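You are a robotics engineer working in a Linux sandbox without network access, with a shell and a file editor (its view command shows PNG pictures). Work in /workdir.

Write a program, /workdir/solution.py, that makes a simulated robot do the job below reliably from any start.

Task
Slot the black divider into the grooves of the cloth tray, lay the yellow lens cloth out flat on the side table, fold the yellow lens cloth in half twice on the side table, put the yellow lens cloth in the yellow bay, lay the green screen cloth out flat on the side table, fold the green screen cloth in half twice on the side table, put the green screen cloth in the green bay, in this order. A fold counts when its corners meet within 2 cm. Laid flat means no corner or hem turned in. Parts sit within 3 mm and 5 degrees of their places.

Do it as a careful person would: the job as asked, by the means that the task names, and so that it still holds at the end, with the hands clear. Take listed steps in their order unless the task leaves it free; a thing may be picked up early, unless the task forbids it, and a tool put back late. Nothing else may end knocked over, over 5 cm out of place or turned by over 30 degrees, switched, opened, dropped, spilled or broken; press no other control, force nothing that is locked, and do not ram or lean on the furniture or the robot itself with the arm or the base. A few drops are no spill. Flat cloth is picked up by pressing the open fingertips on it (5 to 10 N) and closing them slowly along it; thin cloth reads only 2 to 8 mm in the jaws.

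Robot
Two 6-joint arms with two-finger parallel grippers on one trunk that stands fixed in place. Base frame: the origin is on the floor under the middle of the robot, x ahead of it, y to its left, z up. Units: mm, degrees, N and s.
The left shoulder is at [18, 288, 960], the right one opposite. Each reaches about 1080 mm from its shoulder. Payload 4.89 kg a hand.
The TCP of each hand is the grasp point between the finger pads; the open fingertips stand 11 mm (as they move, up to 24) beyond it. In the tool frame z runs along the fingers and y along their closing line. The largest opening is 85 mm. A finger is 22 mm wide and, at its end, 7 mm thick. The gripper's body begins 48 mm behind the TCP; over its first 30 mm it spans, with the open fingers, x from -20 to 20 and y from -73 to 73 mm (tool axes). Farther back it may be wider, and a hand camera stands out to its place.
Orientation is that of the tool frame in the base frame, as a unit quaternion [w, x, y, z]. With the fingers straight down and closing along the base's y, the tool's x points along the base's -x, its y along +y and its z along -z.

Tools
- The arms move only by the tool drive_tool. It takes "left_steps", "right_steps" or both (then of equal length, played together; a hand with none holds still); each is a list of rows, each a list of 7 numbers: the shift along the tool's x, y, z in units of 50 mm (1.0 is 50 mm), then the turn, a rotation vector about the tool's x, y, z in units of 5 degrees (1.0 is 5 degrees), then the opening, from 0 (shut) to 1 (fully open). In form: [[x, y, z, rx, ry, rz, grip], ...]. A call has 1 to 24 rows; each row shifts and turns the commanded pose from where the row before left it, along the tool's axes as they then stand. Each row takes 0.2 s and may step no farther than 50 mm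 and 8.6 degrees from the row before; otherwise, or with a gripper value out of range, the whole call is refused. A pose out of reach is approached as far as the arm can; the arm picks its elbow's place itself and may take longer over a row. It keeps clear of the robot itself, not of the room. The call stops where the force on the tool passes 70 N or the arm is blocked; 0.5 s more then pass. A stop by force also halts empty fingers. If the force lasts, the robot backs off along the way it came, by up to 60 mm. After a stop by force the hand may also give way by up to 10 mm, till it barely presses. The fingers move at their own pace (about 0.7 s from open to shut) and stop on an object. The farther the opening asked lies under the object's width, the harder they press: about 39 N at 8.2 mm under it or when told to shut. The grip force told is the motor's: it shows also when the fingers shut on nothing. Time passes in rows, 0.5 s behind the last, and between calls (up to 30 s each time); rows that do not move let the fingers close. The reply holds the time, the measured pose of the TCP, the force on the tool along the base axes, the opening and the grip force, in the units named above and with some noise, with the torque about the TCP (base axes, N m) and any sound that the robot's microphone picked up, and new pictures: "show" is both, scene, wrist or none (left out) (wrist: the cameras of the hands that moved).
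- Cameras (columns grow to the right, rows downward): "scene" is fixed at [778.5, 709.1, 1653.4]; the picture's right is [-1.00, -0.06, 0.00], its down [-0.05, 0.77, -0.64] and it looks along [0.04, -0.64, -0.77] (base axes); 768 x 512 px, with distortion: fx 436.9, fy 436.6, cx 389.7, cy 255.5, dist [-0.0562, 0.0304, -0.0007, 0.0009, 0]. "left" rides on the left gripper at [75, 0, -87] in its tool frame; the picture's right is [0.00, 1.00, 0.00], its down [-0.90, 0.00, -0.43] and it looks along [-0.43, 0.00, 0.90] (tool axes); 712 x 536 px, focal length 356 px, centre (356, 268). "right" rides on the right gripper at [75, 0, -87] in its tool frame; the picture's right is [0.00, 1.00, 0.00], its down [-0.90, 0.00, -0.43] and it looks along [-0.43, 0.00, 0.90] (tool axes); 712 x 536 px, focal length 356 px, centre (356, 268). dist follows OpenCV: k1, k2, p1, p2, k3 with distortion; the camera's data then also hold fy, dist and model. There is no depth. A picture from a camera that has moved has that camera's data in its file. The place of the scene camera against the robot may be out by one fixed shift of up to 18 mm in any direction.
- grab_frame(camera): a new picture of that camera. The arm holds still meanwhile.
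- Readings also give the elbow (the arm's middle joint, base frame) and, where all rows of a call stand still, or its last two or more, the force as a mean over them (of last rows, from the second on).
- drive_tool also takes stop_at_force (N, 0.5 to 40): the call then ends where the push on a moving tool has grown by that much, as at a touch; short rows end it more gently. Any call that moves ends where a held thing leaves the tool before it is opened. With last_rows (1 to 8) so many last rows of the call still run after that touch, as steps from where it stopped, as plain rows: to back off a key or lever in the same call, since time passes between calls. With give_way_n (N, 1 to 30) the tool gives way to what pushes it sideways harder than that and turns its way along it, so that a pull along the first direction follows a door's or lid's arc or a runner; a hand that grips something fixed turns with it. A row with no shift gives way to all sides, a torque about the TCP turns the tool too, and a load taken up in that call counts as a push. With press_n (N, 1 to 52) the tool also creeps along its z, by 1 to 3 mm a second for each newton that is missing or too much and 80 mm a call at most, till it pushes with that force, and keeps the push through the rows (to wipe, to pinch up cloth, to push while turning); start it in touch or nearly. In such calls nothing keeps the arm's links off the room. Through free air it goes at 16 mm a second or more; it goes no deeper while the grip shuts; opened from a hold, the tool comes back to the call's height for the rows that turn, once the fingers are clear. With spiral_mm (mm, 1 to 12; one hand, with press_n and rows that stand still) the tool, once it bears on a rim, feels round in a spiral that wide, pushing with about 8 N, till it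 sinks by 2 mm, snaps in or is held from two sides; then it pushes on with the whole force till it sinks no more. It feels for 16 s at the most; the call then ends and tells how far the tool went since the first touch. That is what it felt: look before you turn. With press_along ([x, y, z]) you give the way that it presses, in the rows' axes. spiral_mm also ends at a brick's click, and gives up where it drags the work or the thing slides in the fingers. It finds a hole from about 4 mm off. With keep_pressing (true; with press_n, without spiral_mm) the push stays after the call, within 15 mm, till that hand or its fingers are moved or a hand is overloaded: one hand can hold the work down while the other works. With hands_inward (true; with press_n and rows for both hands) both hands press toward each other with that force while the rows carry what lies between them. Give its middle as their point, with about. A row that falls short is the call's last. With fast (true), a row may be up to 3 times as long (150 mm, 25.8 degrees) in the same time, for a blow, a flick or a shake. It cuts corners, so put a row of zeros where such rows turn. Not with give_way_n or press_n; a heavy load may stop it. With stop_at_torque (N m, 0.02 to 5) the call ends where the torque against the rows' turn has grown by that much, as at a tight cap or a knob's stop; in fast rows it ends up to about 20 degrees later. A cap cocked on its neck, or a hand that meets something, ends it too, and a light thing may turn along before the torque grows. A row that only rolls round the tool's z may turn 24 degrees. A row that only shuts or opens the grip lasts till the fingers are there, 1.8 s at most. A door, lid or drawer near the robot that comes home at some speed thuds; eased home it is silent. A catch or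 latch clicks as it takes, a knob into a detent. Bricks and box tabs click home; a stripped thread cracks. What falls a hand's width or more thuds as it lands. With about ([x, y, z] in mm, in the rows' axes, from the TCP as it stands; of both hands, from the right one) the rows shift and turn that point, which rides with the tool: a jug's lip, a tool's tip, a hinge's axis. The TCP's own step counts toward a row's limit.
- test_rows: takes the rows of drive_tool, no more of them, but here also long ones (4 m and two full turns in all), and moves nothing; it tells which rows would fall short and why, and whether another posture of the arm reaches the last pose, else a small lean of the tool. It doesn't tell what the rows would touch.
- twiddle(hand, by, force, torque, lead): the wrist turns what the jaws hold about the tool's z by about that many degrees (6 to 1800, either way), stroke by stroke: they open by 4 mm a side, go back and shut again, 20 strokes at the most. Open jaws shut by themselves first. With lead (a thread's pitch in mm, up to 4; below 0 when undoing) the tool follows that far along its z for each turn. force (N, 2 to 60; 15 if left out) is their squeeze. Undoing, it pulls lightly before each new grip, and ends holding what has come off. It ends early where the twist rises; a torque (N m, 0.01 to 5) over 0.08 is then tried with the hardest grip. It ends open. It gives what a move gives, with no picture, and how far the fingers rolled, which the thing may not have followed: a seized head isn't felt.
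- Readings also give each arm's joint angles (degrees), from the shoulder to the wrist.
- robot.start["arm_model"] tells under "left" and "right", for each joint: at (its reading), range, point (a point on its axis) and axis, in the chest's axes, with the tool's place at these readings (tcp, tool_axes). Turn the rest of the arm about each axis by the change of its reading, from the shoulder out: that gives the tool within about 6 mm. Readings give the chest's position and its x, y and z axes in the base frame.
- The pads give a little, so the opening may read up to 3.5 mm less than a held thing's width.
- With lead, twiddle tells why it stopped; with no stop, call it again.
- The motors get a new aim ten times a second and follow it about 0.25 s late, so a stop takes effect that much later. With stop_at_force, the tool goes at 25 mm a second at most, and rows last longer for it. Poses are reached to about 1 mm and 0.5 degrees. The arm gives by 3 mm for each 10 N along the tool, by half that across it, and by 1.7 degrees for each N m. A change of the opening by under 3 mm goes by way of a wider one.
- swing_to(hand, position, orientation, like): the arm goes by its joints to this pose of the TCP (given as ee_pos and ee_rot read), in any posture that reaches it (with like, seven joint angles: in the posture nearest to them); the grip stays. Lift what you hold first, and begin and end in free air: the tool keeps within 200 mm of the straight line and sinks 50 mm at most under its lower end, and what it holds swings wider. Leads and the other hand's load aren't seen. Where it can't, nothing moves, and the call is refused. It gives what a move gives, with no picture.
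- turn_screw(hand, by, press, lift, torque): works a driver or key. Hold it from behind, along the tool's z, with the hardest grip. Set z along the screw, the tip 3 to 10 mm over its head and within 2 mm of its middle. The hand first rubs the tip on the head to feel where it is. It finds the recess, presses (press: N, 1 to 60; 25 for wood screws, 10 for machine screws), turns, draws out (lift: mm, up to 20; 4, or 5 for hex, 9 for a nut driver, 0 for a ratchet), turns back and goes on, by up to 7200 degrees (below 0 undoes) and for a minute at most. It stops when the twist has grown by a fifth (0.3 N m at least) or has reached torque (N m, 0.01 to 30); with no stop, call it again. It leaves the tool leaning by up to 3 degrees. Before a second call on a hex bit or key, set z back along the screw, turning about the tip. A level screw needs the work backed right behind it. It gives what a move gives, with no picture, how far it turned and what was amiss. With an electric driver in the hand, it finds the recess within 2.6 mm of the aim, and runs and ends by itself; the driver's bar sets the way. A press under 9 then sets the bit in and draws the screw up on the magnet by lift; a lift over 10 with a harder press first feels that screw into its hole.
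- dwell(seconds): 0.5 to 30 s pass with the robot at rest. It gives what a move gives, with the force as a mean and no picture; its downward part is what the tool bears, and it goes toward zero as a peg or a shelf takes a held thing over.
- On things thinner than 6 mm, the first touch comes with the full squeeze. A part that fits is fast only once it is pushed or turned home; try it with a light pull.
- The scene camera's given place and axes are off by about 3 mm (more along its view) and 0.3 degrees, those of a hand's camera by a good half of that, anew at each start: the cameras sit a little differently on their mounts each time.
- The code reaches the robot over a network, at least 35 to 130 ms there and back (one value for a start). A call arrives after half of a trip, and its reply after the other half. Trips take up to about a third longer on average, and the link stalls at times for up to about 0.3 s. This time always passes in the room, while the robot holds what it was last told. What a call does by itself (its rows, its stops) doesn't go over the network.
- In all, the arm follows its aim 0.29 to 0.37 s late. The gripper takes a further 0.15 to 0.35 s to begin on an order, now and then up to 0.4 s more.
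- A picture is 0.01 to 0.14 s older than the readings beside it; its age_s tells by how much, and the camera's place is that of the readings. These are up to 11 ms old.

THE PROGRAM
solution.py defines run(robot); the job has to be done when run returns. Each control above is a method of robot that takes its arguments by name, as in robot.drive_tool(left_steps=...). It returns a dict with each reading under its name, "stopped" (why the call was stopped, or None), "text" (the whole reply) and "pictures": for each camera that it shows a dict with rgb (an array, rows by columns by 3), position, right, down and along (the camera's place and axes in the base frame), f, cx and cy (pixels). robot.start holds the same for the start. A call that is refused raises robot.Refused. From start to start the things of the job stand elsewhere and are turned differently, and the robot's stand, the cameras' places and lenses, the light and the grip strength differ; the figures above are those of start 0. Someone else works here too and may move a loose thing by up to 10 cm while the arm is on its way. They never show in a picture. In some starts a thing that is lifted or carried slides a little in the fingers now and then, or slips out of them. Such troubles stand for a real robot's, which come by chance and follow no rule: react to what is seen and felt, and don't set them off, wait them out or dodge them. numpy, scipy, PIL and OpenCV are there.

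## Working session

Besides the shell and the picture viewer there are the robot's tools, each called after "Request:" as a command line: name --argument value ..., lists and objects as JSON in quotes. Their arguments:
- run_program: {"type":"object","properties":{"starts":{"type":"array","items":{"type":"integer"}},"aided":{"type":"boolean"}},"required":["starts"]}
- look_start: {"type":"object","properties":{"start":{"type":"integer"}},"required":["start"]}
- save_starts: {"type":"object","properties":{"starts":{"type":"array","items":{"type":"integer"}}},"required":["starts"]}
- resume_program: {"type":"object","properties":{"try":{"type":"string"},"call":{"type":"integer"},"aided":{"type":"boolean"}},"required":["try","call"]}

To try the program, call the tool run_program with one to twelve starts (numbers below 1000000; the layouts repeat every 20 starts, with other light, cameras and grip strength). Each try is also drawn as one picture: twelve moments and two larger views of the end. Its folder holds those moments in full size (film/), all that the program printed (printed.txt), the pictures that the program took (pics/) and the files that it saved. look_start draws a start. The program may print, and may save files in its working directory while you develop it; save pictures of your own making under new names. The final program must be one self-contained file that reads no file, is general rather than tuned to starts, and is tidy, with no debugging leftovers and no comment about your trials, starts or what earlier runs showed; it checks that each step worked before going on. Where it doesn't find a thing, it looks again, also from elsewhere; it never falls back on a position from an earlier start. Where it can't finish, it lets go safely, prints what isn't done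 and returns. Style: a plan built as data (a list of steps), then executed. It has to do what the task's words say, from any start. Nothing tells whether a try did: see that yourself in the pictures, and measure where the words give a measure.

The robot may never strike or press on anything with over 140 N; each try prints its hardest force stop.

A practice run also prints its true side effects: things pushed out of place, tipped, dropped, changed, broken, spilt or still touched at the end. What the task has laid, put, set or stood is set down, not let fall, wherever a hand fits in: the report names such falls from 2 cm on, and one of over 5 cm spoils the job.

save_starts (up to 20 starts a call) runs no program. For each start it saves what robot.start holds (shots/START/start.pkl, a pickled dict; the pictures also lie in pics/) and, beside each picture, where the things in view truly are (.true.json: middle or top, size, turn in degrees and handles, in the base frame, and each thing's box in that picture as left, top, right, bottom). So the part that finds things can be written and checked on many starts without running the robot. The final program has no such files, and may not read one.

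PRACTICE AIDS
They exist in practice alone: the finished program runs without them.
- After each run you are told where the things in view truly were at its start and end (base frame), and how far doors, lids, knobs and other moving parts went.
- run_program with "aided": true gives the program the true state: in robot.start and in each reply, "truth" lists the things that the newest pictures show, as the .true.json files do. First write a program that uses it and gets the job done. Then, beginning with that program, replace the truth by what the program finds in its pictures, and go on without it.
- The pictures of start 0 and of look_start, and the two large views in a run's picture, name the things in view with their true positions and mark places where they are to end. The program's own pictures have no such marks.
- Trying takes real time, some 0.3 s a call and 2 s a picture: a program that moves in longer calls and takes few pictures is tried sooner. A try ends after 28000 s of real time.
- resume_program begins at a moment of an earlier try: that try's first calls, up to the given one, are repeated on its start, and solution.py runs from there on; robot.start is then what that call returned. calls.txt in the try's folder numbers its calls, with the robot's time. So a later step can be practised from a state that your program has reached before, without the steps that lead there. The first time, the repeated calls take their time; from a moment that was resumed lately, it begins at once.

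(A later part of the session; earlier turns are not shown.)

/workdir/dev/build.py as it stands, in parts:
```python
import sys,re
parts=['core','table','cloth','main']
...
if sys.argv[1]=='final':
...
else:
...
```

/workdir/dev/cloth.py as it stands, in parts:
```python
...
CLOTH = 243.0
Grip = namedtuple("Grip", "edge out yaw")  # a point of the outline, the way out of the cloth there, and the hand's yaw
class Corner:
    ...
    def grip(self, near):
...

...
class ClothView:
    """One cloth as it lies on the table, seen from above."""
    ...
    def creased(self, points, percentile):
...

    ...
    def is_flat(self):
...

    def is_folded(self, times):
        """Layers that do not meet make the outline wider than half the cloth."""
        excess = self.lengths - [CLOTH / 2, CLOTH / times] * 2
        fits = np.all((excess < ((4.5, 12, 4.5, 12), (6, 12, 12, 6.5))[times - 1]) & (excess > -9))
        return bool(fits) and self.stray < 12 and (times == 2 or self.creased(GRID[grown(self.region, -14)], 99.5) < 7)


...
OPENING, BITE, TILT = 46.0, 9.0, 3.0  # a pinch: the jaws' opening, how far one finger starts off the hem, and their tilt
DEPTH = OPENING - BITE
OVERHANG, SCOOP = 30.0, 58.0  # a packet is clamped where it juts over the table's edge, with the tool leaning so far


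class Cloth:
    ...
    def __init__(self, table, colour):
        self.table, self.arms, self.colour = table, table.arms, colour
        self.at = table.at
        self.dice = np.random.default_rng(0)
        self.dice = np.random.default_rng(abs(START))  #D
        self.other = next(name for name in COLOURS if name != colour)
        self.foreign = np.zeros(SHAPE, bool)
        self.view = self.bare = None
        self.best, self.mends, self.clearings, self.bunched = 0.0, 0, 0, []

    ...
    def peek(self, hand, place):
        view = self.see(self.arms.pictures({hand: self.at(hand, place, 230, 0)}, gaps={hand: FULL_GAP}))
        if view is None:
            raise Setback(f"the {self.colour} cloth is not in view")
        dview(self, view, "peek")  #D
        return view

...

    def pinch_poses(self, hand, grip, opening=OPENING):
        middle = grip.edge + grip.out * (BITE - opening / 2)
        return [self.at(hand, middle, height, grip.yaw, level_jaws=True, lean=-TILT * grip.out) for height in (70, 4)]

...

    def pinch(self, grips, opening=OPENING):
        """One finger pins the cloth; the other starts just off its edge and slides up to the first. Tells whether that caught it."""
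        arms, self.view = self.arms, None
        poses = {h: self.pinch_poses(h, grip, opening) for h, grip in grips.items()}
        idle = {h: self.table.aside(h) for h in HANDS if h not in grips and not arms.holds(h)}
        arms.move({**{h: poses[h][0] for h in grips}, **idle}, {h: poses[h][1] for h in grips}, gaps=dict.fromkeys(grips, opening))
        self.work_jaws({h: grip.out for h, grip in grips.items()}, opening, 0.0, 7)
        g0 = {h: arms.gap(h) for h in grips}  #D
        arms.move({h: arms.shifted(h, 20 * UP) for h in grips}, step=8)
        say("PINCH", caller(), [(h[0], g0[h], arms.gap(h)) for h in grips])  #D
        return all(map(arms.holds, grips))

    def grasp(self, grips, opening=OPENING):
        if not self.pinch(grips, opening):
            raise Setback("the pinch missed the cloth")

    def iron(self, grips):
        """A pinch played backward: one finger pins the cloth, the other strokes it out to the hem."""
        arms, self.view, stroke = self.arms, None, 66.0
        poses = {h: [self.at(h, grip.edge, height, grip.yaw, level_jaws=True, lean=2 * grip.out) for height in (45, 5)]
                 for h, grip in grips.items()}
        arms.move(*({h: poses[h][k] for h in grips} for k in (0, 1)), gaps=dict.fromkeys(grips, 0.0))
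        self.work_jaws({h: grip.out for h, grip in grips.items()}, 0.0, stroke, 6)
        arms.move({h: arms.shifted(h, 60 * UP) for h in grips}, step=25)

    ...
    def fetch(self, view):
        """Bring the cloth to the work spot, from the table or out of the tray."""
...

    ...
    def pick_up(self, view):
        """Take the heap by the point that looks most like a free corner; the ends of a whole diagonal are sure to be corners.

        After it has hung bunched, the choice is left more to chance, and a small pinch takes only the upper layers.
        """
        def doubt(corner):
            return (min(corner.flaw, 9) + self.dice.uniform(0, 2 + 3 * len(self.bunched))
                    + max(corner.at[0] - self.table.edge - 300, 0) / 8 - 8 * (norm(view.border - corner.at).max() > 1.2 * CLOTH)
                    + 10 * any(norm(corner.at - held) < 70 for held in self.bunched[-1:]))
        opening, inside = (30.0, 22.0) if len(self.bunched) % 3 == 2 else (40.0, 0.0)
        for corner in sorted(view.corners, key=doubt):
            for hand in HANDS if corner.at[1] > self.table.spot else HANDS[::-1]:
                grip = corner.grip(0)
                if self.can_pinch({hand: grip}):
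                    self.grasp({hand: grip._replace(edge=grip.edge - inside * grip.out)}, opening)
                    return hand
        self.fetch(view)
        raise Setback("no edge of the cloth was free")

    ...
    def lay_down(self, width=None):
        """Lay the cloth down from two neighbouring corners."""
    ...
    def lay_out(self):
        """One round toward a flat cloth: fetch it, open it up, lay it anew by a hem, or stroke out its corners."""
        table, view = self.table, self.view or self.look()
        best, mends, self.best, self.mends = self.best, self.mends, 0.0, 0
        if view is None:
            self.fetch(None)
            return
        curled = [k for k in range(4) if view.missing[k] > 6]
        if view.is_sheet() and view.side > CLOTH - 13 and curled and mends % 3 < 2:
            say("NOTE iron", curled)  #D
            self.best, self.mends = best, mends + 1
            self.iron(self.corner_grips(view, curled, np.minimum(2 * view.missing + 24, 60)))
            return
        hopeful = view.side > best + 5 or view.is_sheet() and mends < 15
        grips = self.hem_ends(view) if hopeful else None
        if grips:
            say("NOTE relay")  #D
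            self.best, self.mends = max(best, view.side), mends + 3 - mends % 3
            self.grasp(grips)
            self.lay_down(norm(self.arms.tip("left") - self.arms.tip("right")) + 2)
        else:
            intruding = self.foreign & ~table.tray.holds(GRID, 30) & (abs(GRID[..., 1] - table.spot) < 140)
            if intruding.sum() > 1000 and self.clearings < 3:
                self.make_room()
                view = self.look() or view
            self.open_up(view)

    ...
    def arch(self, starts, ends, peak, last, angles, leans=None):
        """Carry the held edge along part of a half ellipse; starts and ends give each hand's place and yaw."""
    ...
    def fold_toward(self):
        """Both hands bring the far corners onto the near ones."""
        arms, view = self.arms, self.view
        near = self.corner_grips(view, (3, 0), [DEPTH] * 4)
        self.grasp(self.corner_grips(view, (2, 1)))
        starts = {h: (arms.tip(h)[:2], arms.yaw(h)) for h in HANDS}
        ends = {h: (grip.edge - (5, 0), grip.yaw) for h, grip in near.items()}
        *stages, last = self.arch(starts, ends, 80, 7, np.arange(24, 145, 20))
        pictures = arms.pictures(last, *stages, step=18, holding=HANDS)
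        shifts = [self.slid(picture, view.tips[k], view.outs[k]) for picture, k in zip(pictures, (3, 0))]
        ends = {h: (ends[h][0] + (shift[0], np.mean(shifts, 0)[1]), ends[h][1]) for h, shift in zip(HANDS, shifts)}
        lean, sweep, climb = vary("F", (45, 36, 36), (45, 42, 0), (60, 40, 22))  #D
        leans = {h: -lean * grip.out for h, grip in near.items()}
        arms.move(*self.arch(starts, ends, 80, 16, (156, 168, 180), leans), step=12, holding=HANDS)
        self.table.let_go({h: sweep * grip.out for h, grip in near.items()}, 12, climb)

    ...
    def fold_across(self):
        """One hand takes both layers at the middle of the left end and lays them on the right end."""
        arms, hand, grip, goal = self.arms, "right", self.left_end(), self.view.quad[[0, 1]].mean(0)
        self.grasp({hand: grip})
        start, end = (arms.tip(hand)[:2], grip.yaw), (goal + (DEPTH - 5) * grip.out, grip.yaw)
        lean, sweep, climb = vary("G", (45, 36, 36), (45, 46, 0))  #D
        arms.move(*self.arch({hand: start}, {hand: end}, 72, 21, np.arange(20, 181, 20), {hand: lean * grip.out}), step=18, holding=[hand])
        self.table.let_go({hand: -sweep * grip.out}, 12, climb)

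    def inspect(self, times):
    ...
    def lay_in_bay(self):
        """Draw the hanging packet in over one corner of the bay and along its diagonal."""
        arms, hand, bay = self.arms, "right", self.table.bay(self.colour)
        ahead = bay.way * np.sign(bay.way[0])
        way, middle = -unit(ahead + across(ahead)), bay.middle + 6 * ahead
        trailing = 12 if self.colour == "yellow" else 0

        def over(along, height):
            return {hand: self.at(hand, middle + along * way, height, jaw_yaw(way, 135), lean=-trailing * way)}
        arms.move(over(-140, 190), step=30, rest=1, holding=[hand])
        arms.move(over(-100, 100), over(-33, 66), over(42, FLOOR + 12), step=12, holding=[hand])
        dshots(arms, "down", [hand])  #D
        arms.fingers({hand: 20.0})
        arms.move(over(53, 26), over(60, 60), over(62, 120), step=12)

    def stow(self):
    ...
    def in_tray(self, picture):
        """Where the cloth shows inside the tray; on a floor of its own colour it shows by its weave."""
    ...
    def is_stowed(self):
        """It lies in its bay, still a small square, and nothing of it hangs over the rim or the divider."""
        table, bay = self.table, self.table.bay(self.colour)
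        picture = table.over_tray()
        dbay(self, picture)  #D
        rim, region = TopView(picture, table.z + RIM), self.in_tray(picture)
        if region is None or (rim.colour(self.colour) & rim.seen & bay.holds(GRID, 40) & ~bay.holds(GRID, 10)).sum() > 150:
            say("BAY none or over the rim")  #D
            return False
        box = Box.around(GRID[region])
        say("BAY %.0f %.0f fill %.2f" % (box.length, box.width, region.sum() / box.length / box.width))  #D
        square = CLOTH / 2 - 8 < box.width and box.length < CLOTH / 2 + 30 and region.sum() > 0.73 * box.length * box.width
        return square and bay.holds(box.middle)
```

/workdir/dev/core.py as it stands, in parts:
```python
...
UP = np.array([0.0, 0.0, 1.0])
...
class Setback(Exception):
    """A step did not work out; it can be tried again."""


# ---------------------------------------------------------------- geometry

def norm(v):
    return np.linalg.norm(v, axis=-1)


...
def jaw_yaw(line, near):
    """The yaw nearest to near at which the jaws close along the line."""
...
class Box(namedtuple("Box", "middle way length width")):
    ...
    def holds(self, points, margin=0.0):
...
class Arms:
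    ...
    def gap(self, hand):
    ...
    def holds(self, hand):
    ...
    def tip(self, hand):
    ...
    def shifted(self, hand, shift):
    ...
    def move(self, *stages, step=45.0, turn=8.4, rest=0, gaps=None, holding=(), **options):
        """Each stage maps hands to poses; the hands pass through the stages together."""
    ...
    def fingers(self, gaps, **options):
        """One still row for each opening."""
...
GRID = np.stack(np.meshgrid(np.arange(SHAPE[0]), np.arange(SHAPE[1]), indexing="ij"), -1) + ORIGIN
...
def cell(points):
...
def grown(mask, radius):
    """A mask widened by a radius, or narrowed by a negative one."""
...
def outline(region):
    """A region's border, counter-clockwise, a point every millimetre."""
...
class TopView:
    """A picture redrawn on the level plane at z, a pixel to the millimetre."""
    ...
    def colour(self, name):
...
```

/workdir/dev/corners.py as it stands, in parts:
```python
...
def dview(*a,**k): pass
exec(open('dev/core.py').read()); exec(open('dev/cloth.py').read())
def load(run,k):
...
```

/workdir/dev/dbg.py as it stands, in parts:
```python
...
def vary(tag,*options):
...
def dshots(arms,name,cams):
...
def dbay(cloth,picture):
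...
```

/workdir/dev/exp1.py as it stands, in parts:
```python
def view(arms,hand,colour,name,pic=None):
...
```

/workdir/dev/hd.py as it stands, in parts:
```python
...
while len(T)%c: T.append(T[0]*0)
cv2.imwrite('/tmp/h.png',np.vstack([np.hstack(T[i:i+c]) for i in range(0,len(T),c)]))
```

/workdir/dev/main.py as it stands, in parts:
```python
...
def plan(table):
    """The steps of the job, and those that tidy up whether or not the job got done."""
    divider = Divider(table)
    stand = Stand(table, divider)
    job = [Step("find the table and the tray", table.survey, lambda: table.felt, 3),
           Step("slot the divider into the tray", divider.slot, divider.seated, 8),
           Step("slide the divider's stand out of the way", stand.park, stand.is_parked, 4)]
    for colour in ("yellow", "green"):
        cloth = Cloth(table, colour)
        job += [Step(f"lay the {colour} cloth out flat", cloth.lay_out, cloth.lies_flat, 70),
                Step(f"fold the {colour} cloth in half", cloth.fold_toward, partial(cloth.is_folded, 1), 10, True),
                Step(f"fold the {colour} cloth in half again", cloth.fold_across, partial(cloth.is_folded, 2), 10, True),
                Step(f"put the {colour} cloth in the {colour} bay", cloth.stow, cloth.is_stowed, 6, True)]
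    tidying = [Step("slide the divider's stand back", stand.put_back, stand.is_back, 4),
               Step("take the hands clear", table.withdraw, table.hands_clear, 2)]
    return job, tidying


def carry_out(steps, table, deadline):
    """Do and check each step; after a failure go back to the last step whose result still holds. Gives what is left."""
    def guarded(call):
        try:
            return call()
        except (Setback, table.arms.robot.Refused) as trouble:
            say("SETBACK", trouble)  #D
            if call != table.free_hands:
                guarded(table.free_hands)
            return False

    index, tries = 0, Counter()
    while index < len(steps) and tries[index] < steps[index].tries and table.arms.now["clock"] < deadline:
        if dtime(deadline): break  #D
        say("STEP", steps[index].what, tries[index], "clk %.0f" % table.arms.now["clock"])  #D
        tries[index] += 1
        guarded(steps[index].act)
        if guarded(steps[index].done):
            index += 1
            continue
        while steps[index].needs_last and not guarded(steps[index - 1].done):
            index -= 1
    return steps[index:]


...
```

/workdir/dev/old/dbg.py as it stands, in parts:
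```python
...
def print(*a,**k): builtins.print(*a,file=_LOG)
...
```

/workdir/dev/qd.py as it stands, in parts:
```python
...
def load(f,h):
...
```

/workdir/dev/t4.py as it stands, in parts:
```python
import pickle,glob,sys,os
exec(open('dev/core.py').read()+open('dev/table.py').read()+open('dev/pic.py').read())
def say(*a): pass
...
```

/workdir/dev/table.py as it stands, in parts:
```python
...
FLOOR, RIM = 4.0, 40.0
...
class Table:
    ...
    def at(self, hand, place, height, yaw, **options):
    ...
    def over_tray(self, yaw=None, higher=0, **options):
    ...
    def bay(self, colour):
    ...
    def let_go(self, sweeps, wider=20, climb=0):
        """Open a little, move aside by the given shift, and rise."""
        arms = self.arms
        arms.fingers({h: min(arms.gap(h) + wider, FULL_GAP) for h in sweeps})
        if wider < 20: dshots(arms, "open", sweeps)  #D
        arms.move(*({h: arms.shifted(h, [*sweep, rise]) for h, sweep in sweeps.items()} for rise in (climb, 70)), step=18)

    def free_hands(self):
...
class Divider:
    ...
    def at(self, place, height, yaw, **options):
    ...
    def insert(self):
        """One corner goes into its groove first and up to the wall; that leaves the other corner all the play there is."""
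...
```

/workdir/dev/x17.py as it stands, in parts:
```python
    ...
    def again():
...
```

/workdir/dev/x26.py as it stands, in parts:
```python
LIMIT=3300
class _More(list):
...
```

View /tmp/z.png

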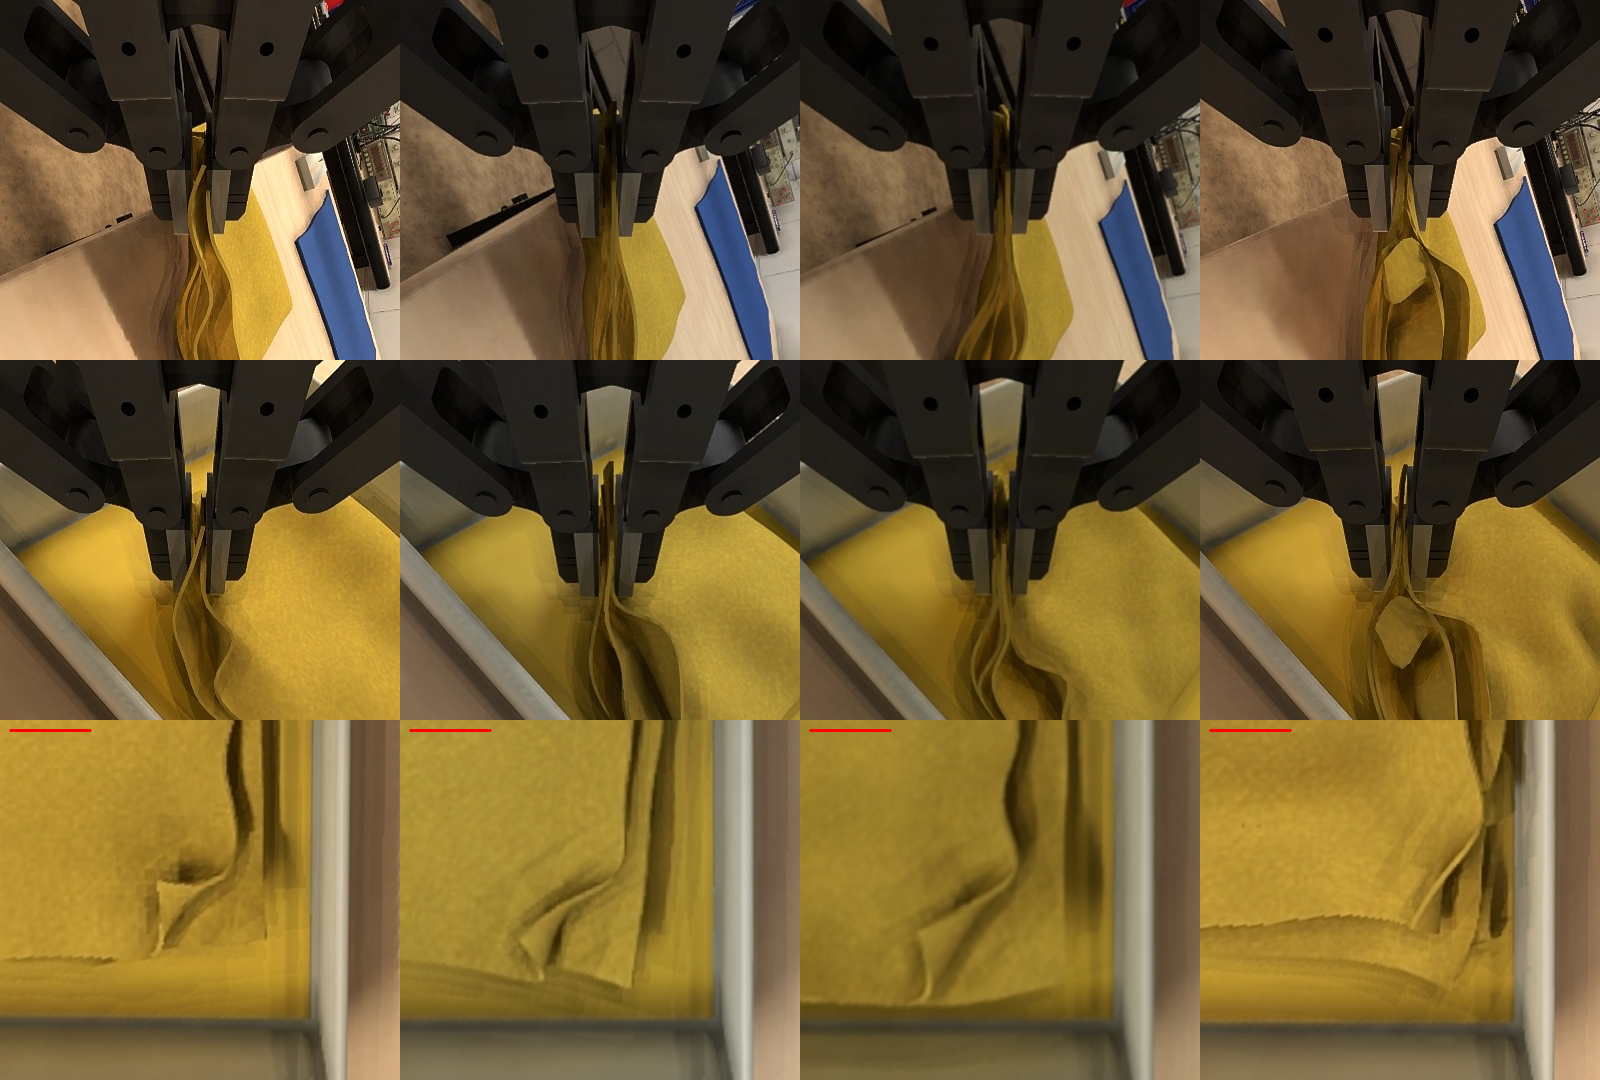

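```bash
cd /workdir; cat > dev/seq.py <<'E'
import sys,glob,re
for d in sorted(sum([glob.glob('runs/%s*'%b) for b in sys.argv[1:]],[])):
    out=[]
    for l in open(d+'/log.txt'):
        p=l.split()
        if l.startswith('STEP fold') and 'again' not in l: out.append('[F1@%s]'%p[-1])
        elif l.startswith('STEP fold'): out.append('[F2]')
        elif l.startswith('STEP put'): out.append('[PUT]')
        elif l.startswith('STEP lay') and p[-3]=='0': out.append('\n   %s@%s'%(p[3].upper(),p[-1]))
        elif l.startswith('NOTE'): out.append({'iron':'i','relay':'r','room':'ROOM'}.get(p[1],'N'))
        elif l.startswith('SETBACK'): out.append('!'+{'the cloth hangs bunched':'b','the pinch missed the cloth':'m','the grip was lost':'g'}.get(l[8:].strip(),l[8:40].strip()))
        elif p[:1]==['view'] and p[2]=='look' and p[1]!='none': out.append(p[4])
        elif p[:1]==['view'] and p[2]=='peek': out.append('.')
        elif l.startswith(('JOB','END')): out.append(l.strip())
    print(d[-3:],' '.join(out))
E
python dev/seq.py 028
```

```text
832 !g !g 
   YELLOW@180 125 . . . N 169 . . . N 231 r 240 [F1@425] [F2] 139 . . . N 239 i 240 [F1@595] [F2] [PUT] . . . 
   GREEN@716 134 . . . N 163 . . N 237 i 238 i 238 r 240 r 240 [F1@978] [F2] [PUT] !the tray is not where it was [PUT] !the tray is not where it was [PUT] !the tray is not where it was [PUT] !the tray is not where it was [PUT] !the tray is not where it was [PUT] !the tray is not where it was JOB 1 clk 1101 real 2631 END 1 clk 1126 real 2673
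833 
   YELLOW@101 124 . . N 183 . . N 241 [F1@261] 170 r 173 . . N 123 . . . N 171 . . . . . . N 217 . . N 126 . . . . N 241 [F1@877] [F2] [PUT] . 
   GREEN@970 131 . . N 237 i 237 [F1@1065] 170 . . . . N 239 JOB 4 clk 1221 real 3463 END 4 clk 1245 real 3493
834 
   YELLOW@119 125 !m 125 . !b 122 . . N 228 r 242 [F1@264] [F2] [PUT] . . 
   GREEN@369 132 . . N 165 . . N 166 . . . N 241 [F1@620] [F2] 129 . . N 239 i 233 i 225 . . N 239 i 239 [F1@864] [F2] [PUT] . JOB 0 clk 961 real 2422 
   GREEN@961 101 . . . N 165 . . . . . N 235 END 4 clk 1282 real 3510
835 
   YELLOW@162 126 . N !g 173 r 240 i 240 i 240 r 242 i 242 i 243 [F1@302] 172 . . . N 167 . N 240 i 241 i 241 r 239 [F1@521] 169 . . . N 190 . . N 237 [F1@722] 168 r 170 . . N 137 . . N 203 . . N 240 i 240 [F1@1010] !the yellow cloth is not in view !the yellow cloth is not in view !the yellow cloth is not in view !the yellow cloth is not in view !the yellow cloth is not in view !the yellow cloth is not in view !the yellow cloth is not in view !the yellow cloth is not in view !the yellow cloth is not in view !the yellow cloth is not in view !the yellow cloth is not in view !the yellow cloth is not in view !the yellow cloth is not in view !the yellow cloth is not in view JOB 8 clk 1438 real 3312 END 8 clk 1461 real 3340
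836 
   YELLOW@100 124 . N 238 i 239 [F1@162] [F2] [PUT] . . . . !the packet does not slide to the [PUT] !not all layers are in the jaws 130 . . N . N 236 i 239 . . N 237 i 237 [F1@504] [F2] 132 . . N 190 r 238 i 237 r 227 . . N 169 . . . N 159 . . N 216 r 233 r 239 i 239 [F1@1012] [F2] [PUT] . 
   GREEN@1109 140 . . N 237 [F1@1192] 168 . . N 130 JOB 4 clk 1292 real 3515 END 4 clk 1316 real 3537
837 
   YELLOW@100 123 !m 123 . . N 239 i 240 r 242 i 241 [F1@246] [F2] 130 . . . N 166 . . N !g 238 r 238 r 240 i 240 i 240 r 240 i 241 [F1@586] 171 . . N 140 . . N 138 r 124 . . N 160 . . . . . N 199 . . . . . . !no two neighbouring corners were 164 JOB 8 clk 1203 real 3392 END 8 clk 1227 real 3412
838 
   YELLOW@105 125 . N !g 143 . . N 235 [F1@243] 173 r 174 . . N 239 [F1@374] 170 r 174 . . N 163 . N . N 242 i 242 [F1@582] 170 r 170 . . . N 201 r 200 . . N 206 . . N 239 i 240 [F1@929] 170 r 175 . . N 221 . . N 242 [F1@1135] [F2] JOB 5 clk 1178 real 3313 END 5 clk 1210 real 3357
839 
   YELLOW@105 125 !m 125 . . N 208 r 216 r 222 . . N !g 144 . . . N 176 . . N 234 i 239 i 233 r 236 i 237 i 234 r 238 i 239 i 236 . . N 239 i 148 !m 150 . . N 237 i 224 . . N 221 . . N 236 i 236 i 237 . . N 204 . . . N 223 JOB 8 clk 1239 real 3362 END 8 clk 1263 real 3400
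840 
   YELLOW@95 126 !m 126 . . N 230 r 238 [F1@207] [F2] [PUT] . 
   GREEN@300 135 . . . . . N 144 . . N 179 . . N 229 r 237 [F1@622] [F2] [PUT] . 116 . . N 236 i 236 i 236 [F1@887] [F2] [PUT] . JOB 0 clk 985 real 2578 
   GREEN@985 115 . . . N 136 . N 203 r 239 i 233 i 233 END 4 clk 1245 real 3356
841 
   YELLOW@98 126 . . N 240 i 239 r 241 i 241 [F1@227] 170 . . N 201 . . N 228 r 238 [F1@420] [F2] 126 . !b 135 . . N 242 [F1@568] [F2] [PUT] . . 
   GREEN@669 135 . . N 202 . . N 239 [F1@827] [F2] 99 . . . N 149 . . N 239 i 239 i 239 r 241 i 239 i 239 r 241 [F1@1160] [F2] [PUT] . JOB 0 clk 1249 real 3342 END 0 clk 1272 real 3366
842 
   YELLOW@100 123 !m 123 . . N 240 i 241 [F1@203] [F2] [PUT] . 
   GREEN@296 129 . . N 236 [F1@380] 169 r 170 . . . N 238 [F1@530] 166 r 169 . . N 194 r 216 . . N 238 i 238 i 238 r 238 i 238 i 238 [F1@829] !the green cloth is not in view !the green cloth is not in view !the green cloth is not in view !the green cloth is not in view !the green cloth is not in view !the green cloth is not in view !the green cloth is not in view !the green cloth is not in view !the green cloth is not in view !the green cloth is not in view !the green cloth is not in view !the green cloth is not in view !the green cloth is not in view !the green cloth is not in view !the green cloth is not in view !the green cloth is not in view !the green cloth is not in view !the green cloth is not in view !the green cloth is not in view !the green cloth is not in view !the green cloth is not in view !the green cloth is not in view !the green cloth is not in view !the green cloth is not in view !the green cloth is not in view !the green cloth is not in view JOB 4 clk 1587 real 3316 END 4 clk 1611 real 3343
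843 
   YELLOW@103 126 . N 240 [F1@156] [F2] 119 . !b 118 . !b 123 . !b 122 . . . N 228 r 242 i 241 i 242 r 244 i 244 [F1@470] [F2] [PUT] . 
   GREEN@567 132 . . N 240 i 239 [F1@662] [F2] [PUT] . JOB 0 clk 765 real 1938 
   GREEN@765 114 . . N 173 . . N 237 i 237 [F1@995] [F2] 132 . !b 124 . . . N 151 . . N 224 END 4 clk 1289 real 3480
```

```bash
cd /workdir; cat > dev/fl.py <<'E'
import sys,glob,re,cv2,pickle,numpy as np
sys.path.insert(0,'.'); sys.path.insert(0,'dev'); from solution import *
from qd import load
T=[]
for s,rng in eval(sys.argv[1]):
  for f in sorted(glob.glob('runs/%s/v*_look.pkl'%s)):
    n=int(f.split('/')[-1][1:-9])
    if not rng[0]<=n<=rng[1]: continue
    v,p=load(f,1)
    if v is None or v.side<230: continue
    i,j=cell(v.middle); im=v.views[0].rgb[i-145:i+145,j-145:j+145].astype(np.float32)
    im=np.clip(im+1.2*(im-cv2.GaussianBlur(im,(0,0),6)),0,255).astype(np.uint8); im=np.ascontiguousarray(im[::-1,::-1,::-1])
    cv2.putText(im,'%s/%d m%s y%.0f'%(s[-3:],n,np.round(v.missing).astype(int),v.stray),(2,12),0,.45,(0,110,0) if v.is_flat() else (0,0,220),1)
    cv2.putText(im,'%s'%np.round(v.lengths).astype(int),(70,150),0,.45,(0,0,0),1); T.append(im)
c=6
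while len(T)%c: T.append(T[0]*0)
cv2.imwrite('/tmp/h.png',np.vstack([np.hstack(T[i:i+c]) for i in range(0,len(T),c)]))
E
python dev/fl.py "[('028_start839',(0,45)),('028_start841',(58,70)),('028_start842',(38,48)),('028_start843',(18,26))]"
```

```text
(no output)
```

View /tmp/h.png

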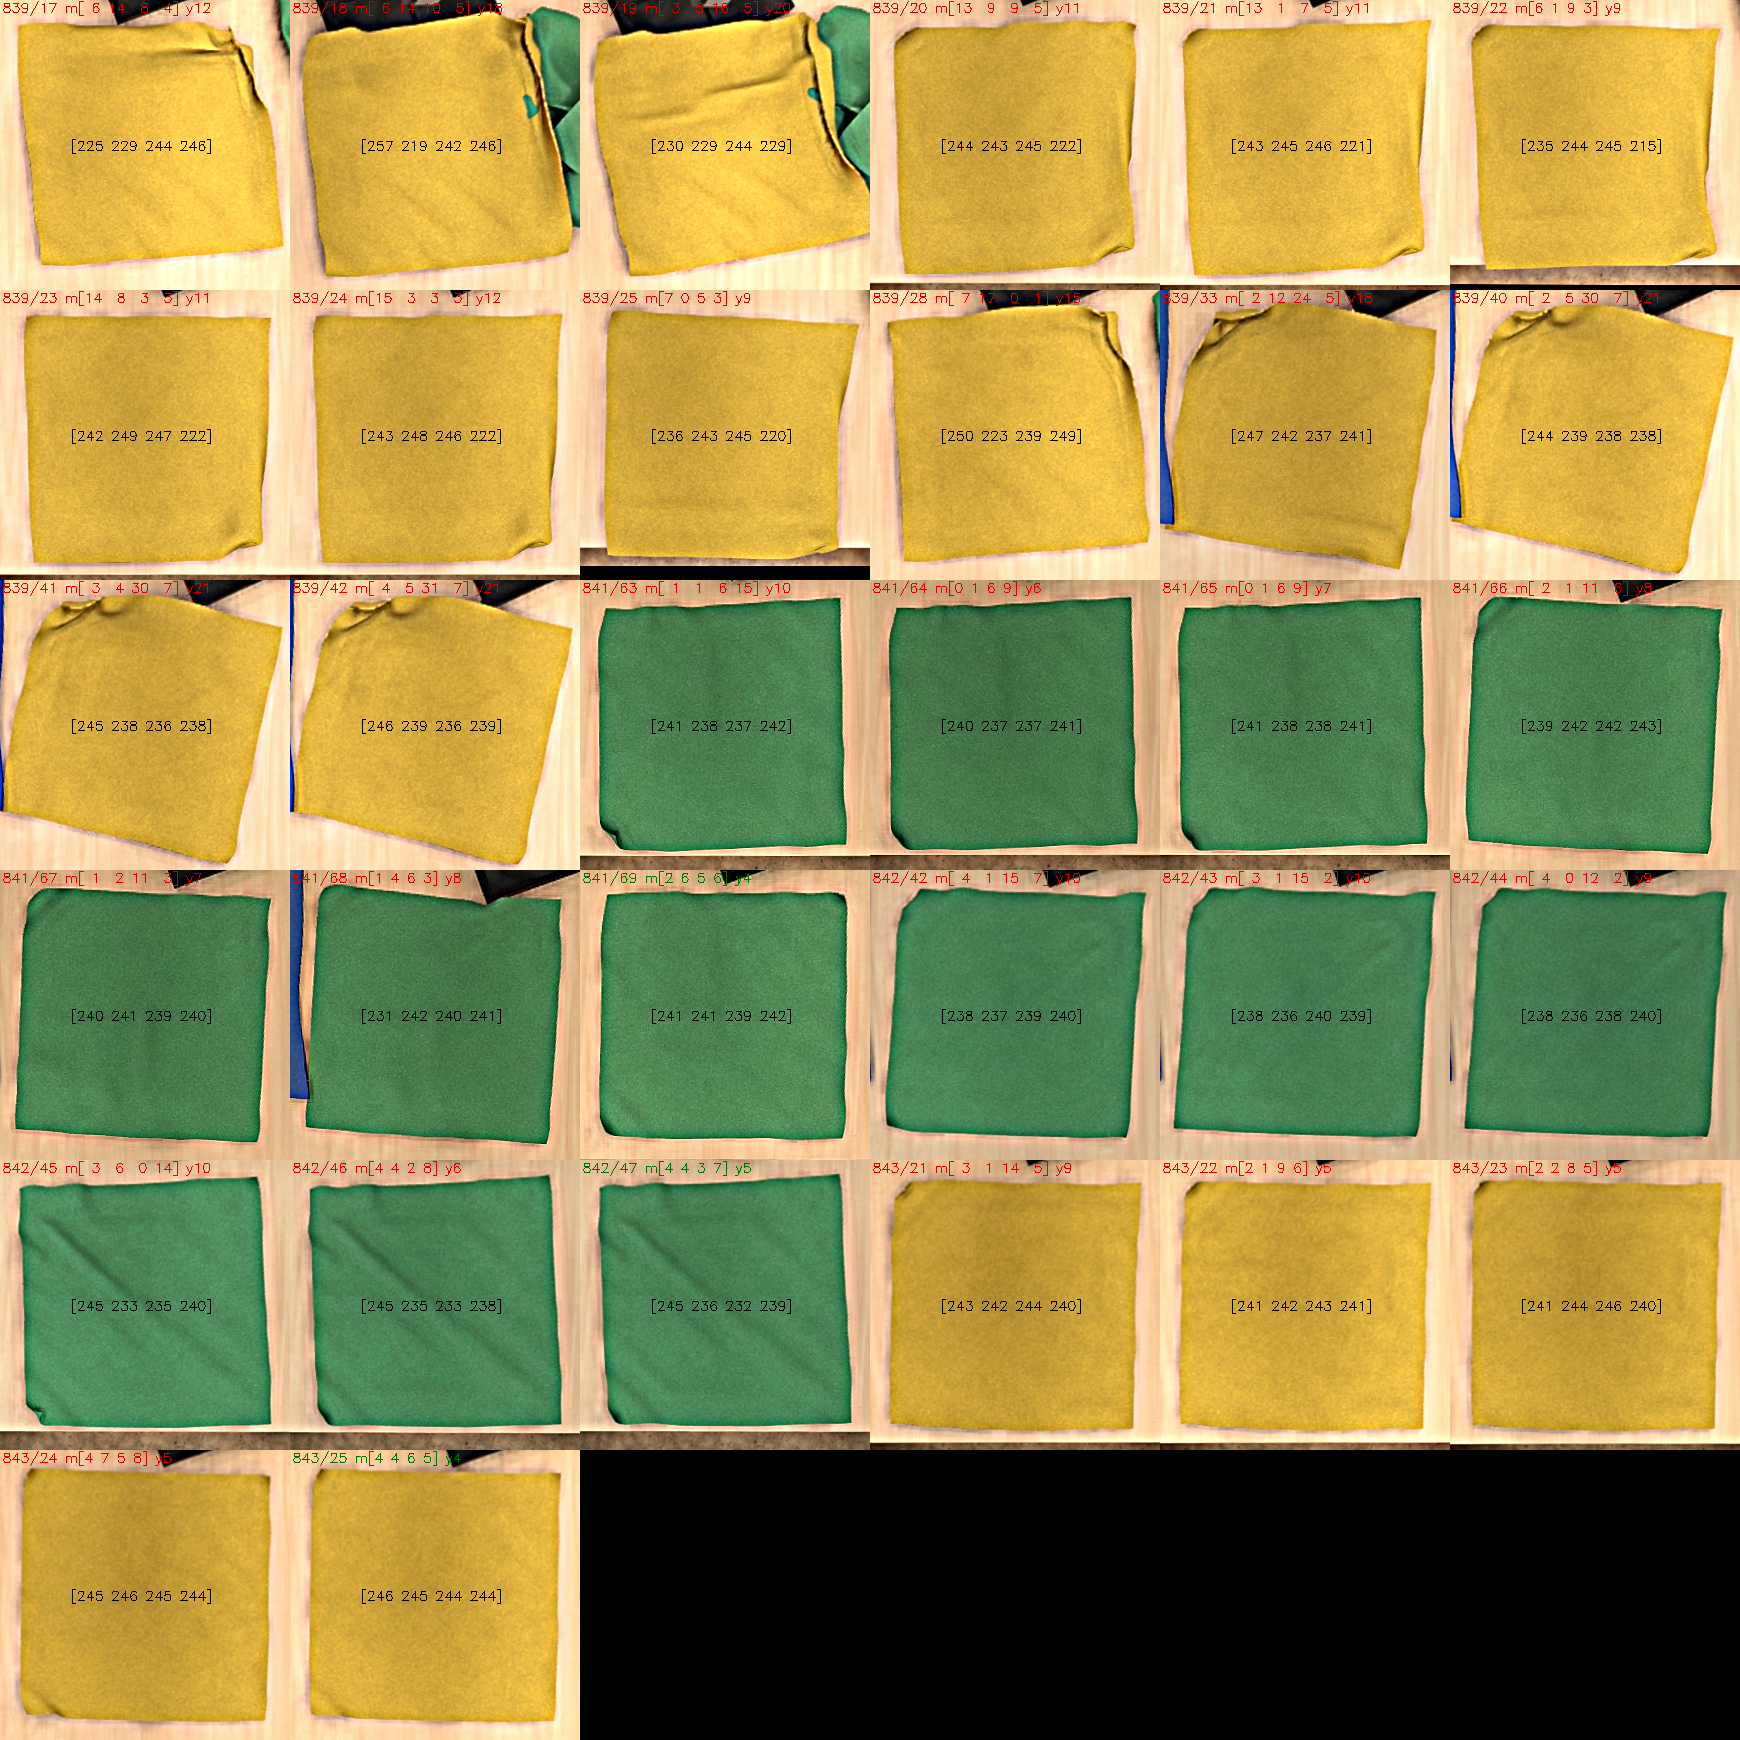

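```bash
cd /workdir; cp dev/cloth.py dev/old/cloth_028.py; cp dev/table.py dev/old/table_028.py; cat > /tmp/e.py <<'E'
def sub(f,*pairs):
    s=open(f).read()
    for a,b in pairs:
        assert s.count(a)==1,(f,a,s.count(a)); s=s.replace(a,b)
    open(f,'w').write(s)
E
cat > /tmp/e1.py <<'E'
import sys; sys.path.insert(0,'/tmp'); from e import sub
sub('dev/core.py',('''    """A step did not work out; it can be tried again."""
''','''    """A step did not work out; it can be tried again."""


class Hopeless(Exception):
    """Trying again would not help."""
'''))
sub('dev/table.py',('''        """Open a little, move aside by the given shift, and rise."""''','''        """Open a little, move aside by the given shift, and rise; on the way up the jaws open wide, so that nothing clings."""'''),
('''        if wider < 20: dshots(arms, "open", sweeps)  #D
        arms.move(*({h: arms.shifted(h, [*sweep, rise]) for h, sweep in sweeps.items()} for rise in (climb, 70)), step=18)
''','''        arms.move(*({h: arms.shifted(h, [*sweep, rise]) for h, sweep in sweeps.items()} for rise in (climb, climb + 16)), step=18)
        arms.move({h: arms.shifted(h, (54 - climb) * UP) for h in sweeps}, step=18, gaps={h: max(arms.grip[h], 60.0) for h in sweeps})
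'''))
sub('dev/cloth.py',
('''    def is_folded(self, times):
        """Layers that do not meet make the outline wider than half the cloth."""
        excess = self.lengths - [CLOTH / 2, CLOTH / times] * 2
        fits = np.all((excess < ((4.5, 12, 4.5, 12), (6, 12, 12, 6.5))[times - 1]) & (excess > -9))
        return bool(fits) and self.stray < 12 and (times == 2 or self.creased(GRID[grown(self.region, -14)], 99.5) < 7)
''','''    def is_smooth(self, margin):
        """No hem or sharp wrinkle shows farther than the margin from the outline."""
        return (self.creases[grown(self.region, -margin)] > 4).sum() < 20

    def is_folded(self, times):
        """Layers that do not meet make the outline wider than half the cloth, or show a hem well inside it."""
        excess = self.lengths - [CLOTH / 2, CLOTH / times] * 2
        least, most = (((-9, -14) * 2, (5.5, 13) * 2), (-9, (6, 12, 12, 6.5)))[times - 1]
        return bool(np.all((least < excess) & (excess < most))) and self.stray < 12 and self.is_smooth(20 if times == 1 else 28)
'''),
('''self.best, self.mends, self.clearings, self.bunched = 0.0, 0, 0, []''','''self.best, self.mends, self.clearings, self.searches, self.bunched = 0.0, 0, 0, 0, []'''),
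('''    def pinch_poses(self, hand, grip, opening=OPENING):''','''    def pinch_poses(self, hand, grip, opening=OPENING, tilt=TILT):'''),
('''lean=-TILT * grip.out) for''','''lean=-tilt * grip.out) for'''),
('''    def pinch(self, grips, opening=OPENING):''','''    def pinch(self, grips, opening=OPENING, tilt=TILT):'''),
('''self.pinch_poses(h, grip, opening) for h, grip in grips.items()}
        idle''','''self.pinch_poses(h, grip, opening, tilt) for h, grip in grips.items()}
        idle'''),
('''    def grasp(self, grips, opening=OPENING):
        if not self.pinch(grips, opening):''','''    def grasp(self, grips, *how):
        if not self.pinch(grips, *how):'''),
('''    def iron(self, grips):
        """A pinch played backward: one finger pins the cloth, the other strokes it out to the hem."""
        arms, self.view, stroke = self.arms, None, 66.0
        poses = {h: [self.at(h, grip.edge, height, grip.yaw, level_jaws=True, lean=2 * grip.out) for height in (45, 5)]
''','''    def iron(self, grips, stroke=66.0, top=0.0):
        """A pinch played backward: one finger pins the cloth, the other strokes it out to the hem."""
        arms, self.view = self.arms, None
        poses = {h: [self.at(h, grip.edge, top + height, grip.yaw, level_jaws=True, lean=2 * grip.out) for height in (45, 5)]
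'''),
('''        if view is None:
            self.fetch(None)
            return
''','''        self.searches = 0 if view else self.searches + 1
        if self.searches > 5:
            raise Hopeless(f"the {self.colour} cloth is lost")
        if view is None:
            self.fetch(None)
            return
'''),
('''            self.grasp(grips)
            self.lay_down(norm(self.arms.tip("left") - self.arms.tip("right")) + 2)
''','''            opening, inside = UPPER_LAYER if view.side < 0.75 * CLOTH else (OPENING, 0.0)
            self.grasp({h: grip._replace(edge=grip.edge - inside * grip.out) for h, grip in grips.items()}, opening)
            self.lay_down(norm(self.arms.tip("left") - self.arms.tip("right")) + 2)
'''),
('''opening, inside = (30.0, 22.0) if len''','''opening, inside = UPPER_LAYER if len'''),
('''DEPTH = OPENING - BITE
''','''DEPTH = OPENING - BITE
UPPER_LAYER = (30.0, 22.0)  # a pinch that leaves the layers beneath: its opening, and how far inside the hem it is set
'''),
('''(grip.edge - (5, 0), grip.yaw)''','''(grip.edge - (5, 3), grip.yaw)'''),
('''        lean, sweep, climb = vary("F", (45, 36, 36), (45, 42, 0), (60, 40, 22))  #D
        leans = {h: -lean * grip.out for h, grip in near.items()}
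''','''        leans = {h: -60 * grip.out for h, grip in near.items()}
'''),
('''{h: sweep * grip.out for h, grip in near.items()}, 12, climb)''','''{h: 40 * grip.out for h, grip in near.items()}, wider=13, climb=22)'''),
('''        self.grasp({hand: grip})
        start, end = (arms.tip(hand)[:2], grip.yaw), (goal + (DEPTH - 5) * grip.out, grip.yaw)
        lean, sweep, climb = vary("G", (45, 36, 36), (45, 46, 0))  #D
        arms.move(*self.arch({hand: start}, {hand: end}, 72, 21, np.arange(20, 181, 20), {hand: lean * grip.out}), step=18, holding=[hand])
        self.table.let_go({hand: -sweep * grip.out}, 12, climb)
''','''        opening, tilt = vary("G", (46.0, 3.0), (46.0, 4.5), (54.0, 3.7))  #D
        self.grasp({hand: grip}, opening, tilt)
        if arms.gap(hand) < TWO_LAYERS:
            arms.move({hand: arms.shifted(hand, -9 * UP)})
            self.table.let_go({hand: 40 * grip.out})
            raise Setback("the pinch caught only one layer")
        start, end = (arms.tip(hand)[:2], grip.yaw), (goal + (opening - BITE - 6) * grip.out, grip.yaw)
        arms.move(*self.arch({hand: start}, {hand: end}, 72, 15, np.arange(20, 181, 20)), step=18, holding=[hand])
        self.table.let_go({hand: -(opening + 4) * grip.out})
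'''),
('''OVERHANG, SCOOP =''','''TWO_LAYERS = 5.3  # a pinch of two layers keeps the jaws at least this far apart
OVERHANG, SCOOP ='''),
('''        arms.move(over(-140, 190), step=30, rest=1, holding=[hand])
        arms.move(over(-100, 100), over(-33, 66), over(42, FLOOR + 12), step=12, holding=[hand])
        dshots(arms, "down", [hand])  #D
        arms.fingers({hand: 20.0})
        arms.move(over(53, 26), over(60, 60), over(62, 120), step=12)
''','''        arms.move(over(-148, 190), step=30, rest=1, holding=[hand])
        arms.move(over(-108, 100), over(-41, 66), over(33, FLOOR + 12), step=12, holding=[hand])
        arms.fingers({hand: 22.0})
        arms.move(over(44, FLOOR + 17), over(70, FLOOR + 17), over(70, 120), step=12)
        dbay(self, self.table.over_tray())  #D
        arms.move({hand: self.at(hand, bay.middle, 120, jaw_yaw(way, 135))})  #D
        self.iron({hand: Grip(bay.middle + 32 * way, way, jaw_yaw(way, 135))}, 52.0, FLOOR + 7)
'''),
('''        """It lies in its bay, still a small square, and nothing of it hangs over the rim or the divider."""''','''        """It lies in its bay, still a small smooth square, and nothing of it leans on a wall or on the divider."""'''),
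('''        rim, region = TopView(picture, table.z + RIM), self.in_tray(picture)
        if region is None or (rim.colour(self.colour) & rim.seen & bay.holds(GRID, 40) & ~bay.holds(GRID, 10)).sum() > 150:''',
'''        floor, region = TopView(picture, table.z + FLOOR), self.in_tray(picture)
        if region is None or (floor.colour(self.colour) & floor.seen & bay.holds(GRID, 40) & ~bay.holds(GRID, 10)).sum() > 400:'''),
('''        return square and bay.holds(box.middle)''','''        return square and bay.holds(box.middle) and ClothView([TopView(picture, table.z + FLOOR + 6)], region).is_smooth(28)'''),
)
sub('dev/main.py',
('''partial(cloth.is_folded, 1), 10, True)''','''partial(cloth.is_folded, 1), 14, True)'''),
('''partial(cloth.is_folded, 2), 10, True)''','''partial(cloth.is_folded, 2), 20, True)'''),
('''cloth.is_stowed, 6, True)''','''cloth.is_stowed, 8, True)'''),
('''cloth.lies_flat, 70)''','''cloth.lies_flat, 90)'''),
('''        guarded(steps[index].act)
''','''        try:
            guarded(steps[index].act)
        except Hopeless as reason:
            print(f"Giving up: {reason}.")
            break
'''))
E
python /tmp/e1.py; sed -i 's/LIMIT=3300/LIMIT=4300/; s/<2700/<3300/' dev/x26.py; python dev/build.py dev dev/x26.py; python dev/f1.py 2>&1 | tail -5; cat dev/f1.py | head -60; cat dev/x27d.py | head -40
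```

```text
1601 lines
    print(c.lies_flat()); c.fold_toward(); show(r,'016_start701/v13_half.pkl'); print(c.is_folded(1)); c.fold_across()
                                                                                                       ~~~~~~~~~~~~~^^
  File "solution.py", line 1336, in fold_across
    raise Setback("the pinch caught only one layer")
Setback: the pinch caught only one layer
exec(open('/workdir/dev/fake.py').read())
def tr(f,*a):
    try: return f(*a)
    except Setback as e: print('SB',f.__name__,e)
for colour in ('yellow','green'):
    r,t,c=world(); v=c.see(show(r,'016_start701/v15_quarter.pkl'),7); c.peek=lambda *a:v; c.colour=colour
    tr(c.push_to_edge,v)
    tr(c.take_packet,np.array([580.,-190]),toward(45)); tr(c.lay_in_bay)
    d=pickle.load(open(W+'runs/018_start725/v15_bay.pkl','rb')); r.pics=dict(left=d['before'],right=d['before']); t.tray=Box(*d['tray'])
    c.view=v; tr(c.stow); r.pics=dict(left=d['after'],right=d['after']); print(c.bare,tr(c.is_stowed),tr(c.find_in_tray)); tr(c.fetch,None)
r,t,c=world(); show(r,'016_start701/v10_look.pkl'); v=c.look()
for k in range(3): tr(c.open_up,v)
print(c.lies_flat()); c.fold_toward(); show(r,'016_start701/v13_half.pkl'); print(c.is_folded(1)); c.fold_across()
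show(r,'016_start701/v15_quarter.pkl'); print(c.is_folded(2))
show(r,'016_start701/v23_look.pkl'); c.colour,c.other='green','yellow'; c.look(); tr(c.lay_out); print(c.handle(c.look())); tr(c.make_room); t.withdraw(); print(t.hands_clear())
def run(robot):
    t=Table(Arms(robot)); t.survey(); t.z+=75; c=Cloth(t,'yellow'); arms=t.arms; Arms.holds=lambda s,h:True; global SHOTS; SHOTS=False
    Cloth.slid=lambda *a:np.zeros(2)
    def grasp(self,grips,opening=OPENING):
        idle={h:t.aside(h) for h in HANDS if h not in grips}
        arms.move({**{h:self.pinch_poses(h,g)[1] for h,g in grips.items()},**idle},gaps=dict.fromkeys(grips,0.0))
    Cloth.grasp=grasp
    import types
    for k,(ang,dy) in enumerate(((0,0),(12,-40),(-12,30))):
        w=toward(ang); m=np.array([750,t.spot+dy]); q=np.array([m+121*(a*w+b*across(w)) for a,b in((-1,-1),(1,-1),(1,1),(-1,1))])
        V=lambda q:types.SimpleNamespace(quad=q,tips=q,outs=[unit(unit(q[k]-q[k-1])+unit(q[k]-q[k-3])) for k in range(4)])
        globals()['vary']=lambda tag,*o:o[-1]
        for f in (lambda:(setattr(c,'view',V(q)),c.fold_toward(),c.inspect(1)),
                  lambda:(setattr(c,'view',V(np.array([q[0],(q[0]+q[1])/2,(q[2]+q[3])/2,q[3]]))),c.fold_across(),c.inspect(2)),
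                  lambda:c.take_packet(np.array([t.edge-30,q[0,1]]),toward(45+ang))):
            say('PART',k)
            try: f()
            except Setback as e: say('SETBACK',e)
        arms.move({h:t.aside(h) for h in HANDS})
```

```bash
cd /workdir; sed -i 's/if self.searches > 5:/if self.searches > 7:/' dev/cloth.py; sed -i 's/print(c.is_folded(1)); c.fold_across()/print(c.is_folded(1)); tr(c.fold_across); import solution; solution.TWO_LAYERS=0; tr(c.fold_across) if c.inspect(1) else 0/' dev/f1.py; python dev/build.py dev dev/x26.py; python dev/f1.py 2>&1 | grep -v "^#\|^  " | tail -25; python dev/bd.py 026 028
```

```text
1601 lines
PINCH open_up [('r', 5.0, 5.0)]
NOTE N0.8
PINCH open_up [('l', 5.0, 5.0)]
PINCH pick_up [('l', 5.0, 5.0)]
PINCH open_up [('r', 5.0, 5.0)]
NOTE N0.8
PINCH open_up [('l', 5.0, 5.0)]
PINCH pick_up [('r', 5.0, 5.0)]
PINCH open_up [('l', 5.0, 5.0)]
NOTE N1.2
PINCH open_up [('r', 5.0, 5.0)]
True
PINCH fold_toward [('l', 5.0, 5.0), ('r', 5.0, 5.0)]
False
VARY G2
PINCH fold_across [('r', 5.0, 5.0)]
SB fold_across the pinch caught only one layer
VARY G0
PINCH fold_across [('r', 5.0, 5.0)]
SB fold_across the pinch caught only one layer
False
NOTE relay
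PINCH lay_out [('l', 5.0, 5.0), ('r', 5.0, 5.0)]
[774. -75.]
True
```

```bash
cd /workdir; sed -i 's/import solution; solution.TWO_LAYERS=0/Cloth.fold_across.__globals__["TWO_LAYERS"]=0/' dev/f1.py; python dev/f1.py 2>&1 | grep -v "^  " | tail -32 | cut -c1-150 | head -20
```

```text
#226 t4 clk 294.6 R[4] [709, 0, 849] e0 F[-0.6, -0.3, 0.9] g60.0 || 
SB fold_across the pinch caught only one layer
#227 t4 clk 296.3 R[5] [710, -55, 924] e0 F[-0.6, -0.3, 0.9] g85.0 || 
VARY G0
#228 t4 clk 298.2 L[6] [620, 285, 1024] e0 F[-0.4, 0.0, 0.8] g60.0 R[6] [709, -10, 768] e0 F[-0.6, -0.3, 0.9] g46.0 || 
#229 t4 clk 299.5 R[3] [709, -10, 768] e0 F[-0.6, -0.3, 0.9] g46.0 || 
#230 t4 clk 302.6 R[12] [710, -33, 768] e23 F[-0.6, -0.3, 0.9] g5.0 || 
#231 t4 clk 303.9 R[3] [710, -33, 788] e0 F[-0.6, -0.3, 0.9] g5.0 || 
PINCH fold_across [('r', 5.0, 5.0)]
#232 t4 clk 308.0 R[17] [716, -162, 779] e0 F[-0.6, -0.3, 0.9] g5.0 || 
#233 t4 clk 308.9 R[1] [716, -162, 779] e0 F[-0.6, -0.3, 0.9] g25.0 || 
#234 t4 clk 310.6 R[5] [718, -212, 795] e0 F[-0.6, -0.3, 0.9] g25.0 || 
#235 t4 clk 312.1 R[4] [718, -212, 849] e0 F[-0.6, -0.3, 0.9] g60.0 || 
#236 t4 clk 313.8 R[5] [710, -115, 924] e0 F[-0.6, -0.3, 0.9] g85.0 || 
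False
#237 t5 clk 316.1 L[8] [752, 55, 1074] e0 F[-0.4, 0.0, 0.8] g85.0 R[8] [752, -165, 1074] e0 F[-0.6, -0.3, 0.9] g85.0 || 
NOTE relay
#238 t5 clk 320.8 L[20] [664, 32, 768] e0 F[-0.4, 0.0, 0.8] g46.0 R[20] [676, -186, 768] e0 F[-0.6, -0.3, 0.9] g46.0 || 
#239 t5 clk 322.1 L[3] [664, 32, 768] e0 F[-0.4, 0.0, 0.8] g46.0 R[3] [676, -186, 768] e0 F[-0.6, -0.3, 0.9] g46.0 || 
#240 t5 clk 325.2 L[12] [680, 16, 768] e23 F[-0.4, 0.0, 0.8] g5.0 R[12] [692, -169, 768] e23 F[-0.6, -0.3, 0.9] g5.0 || 
```

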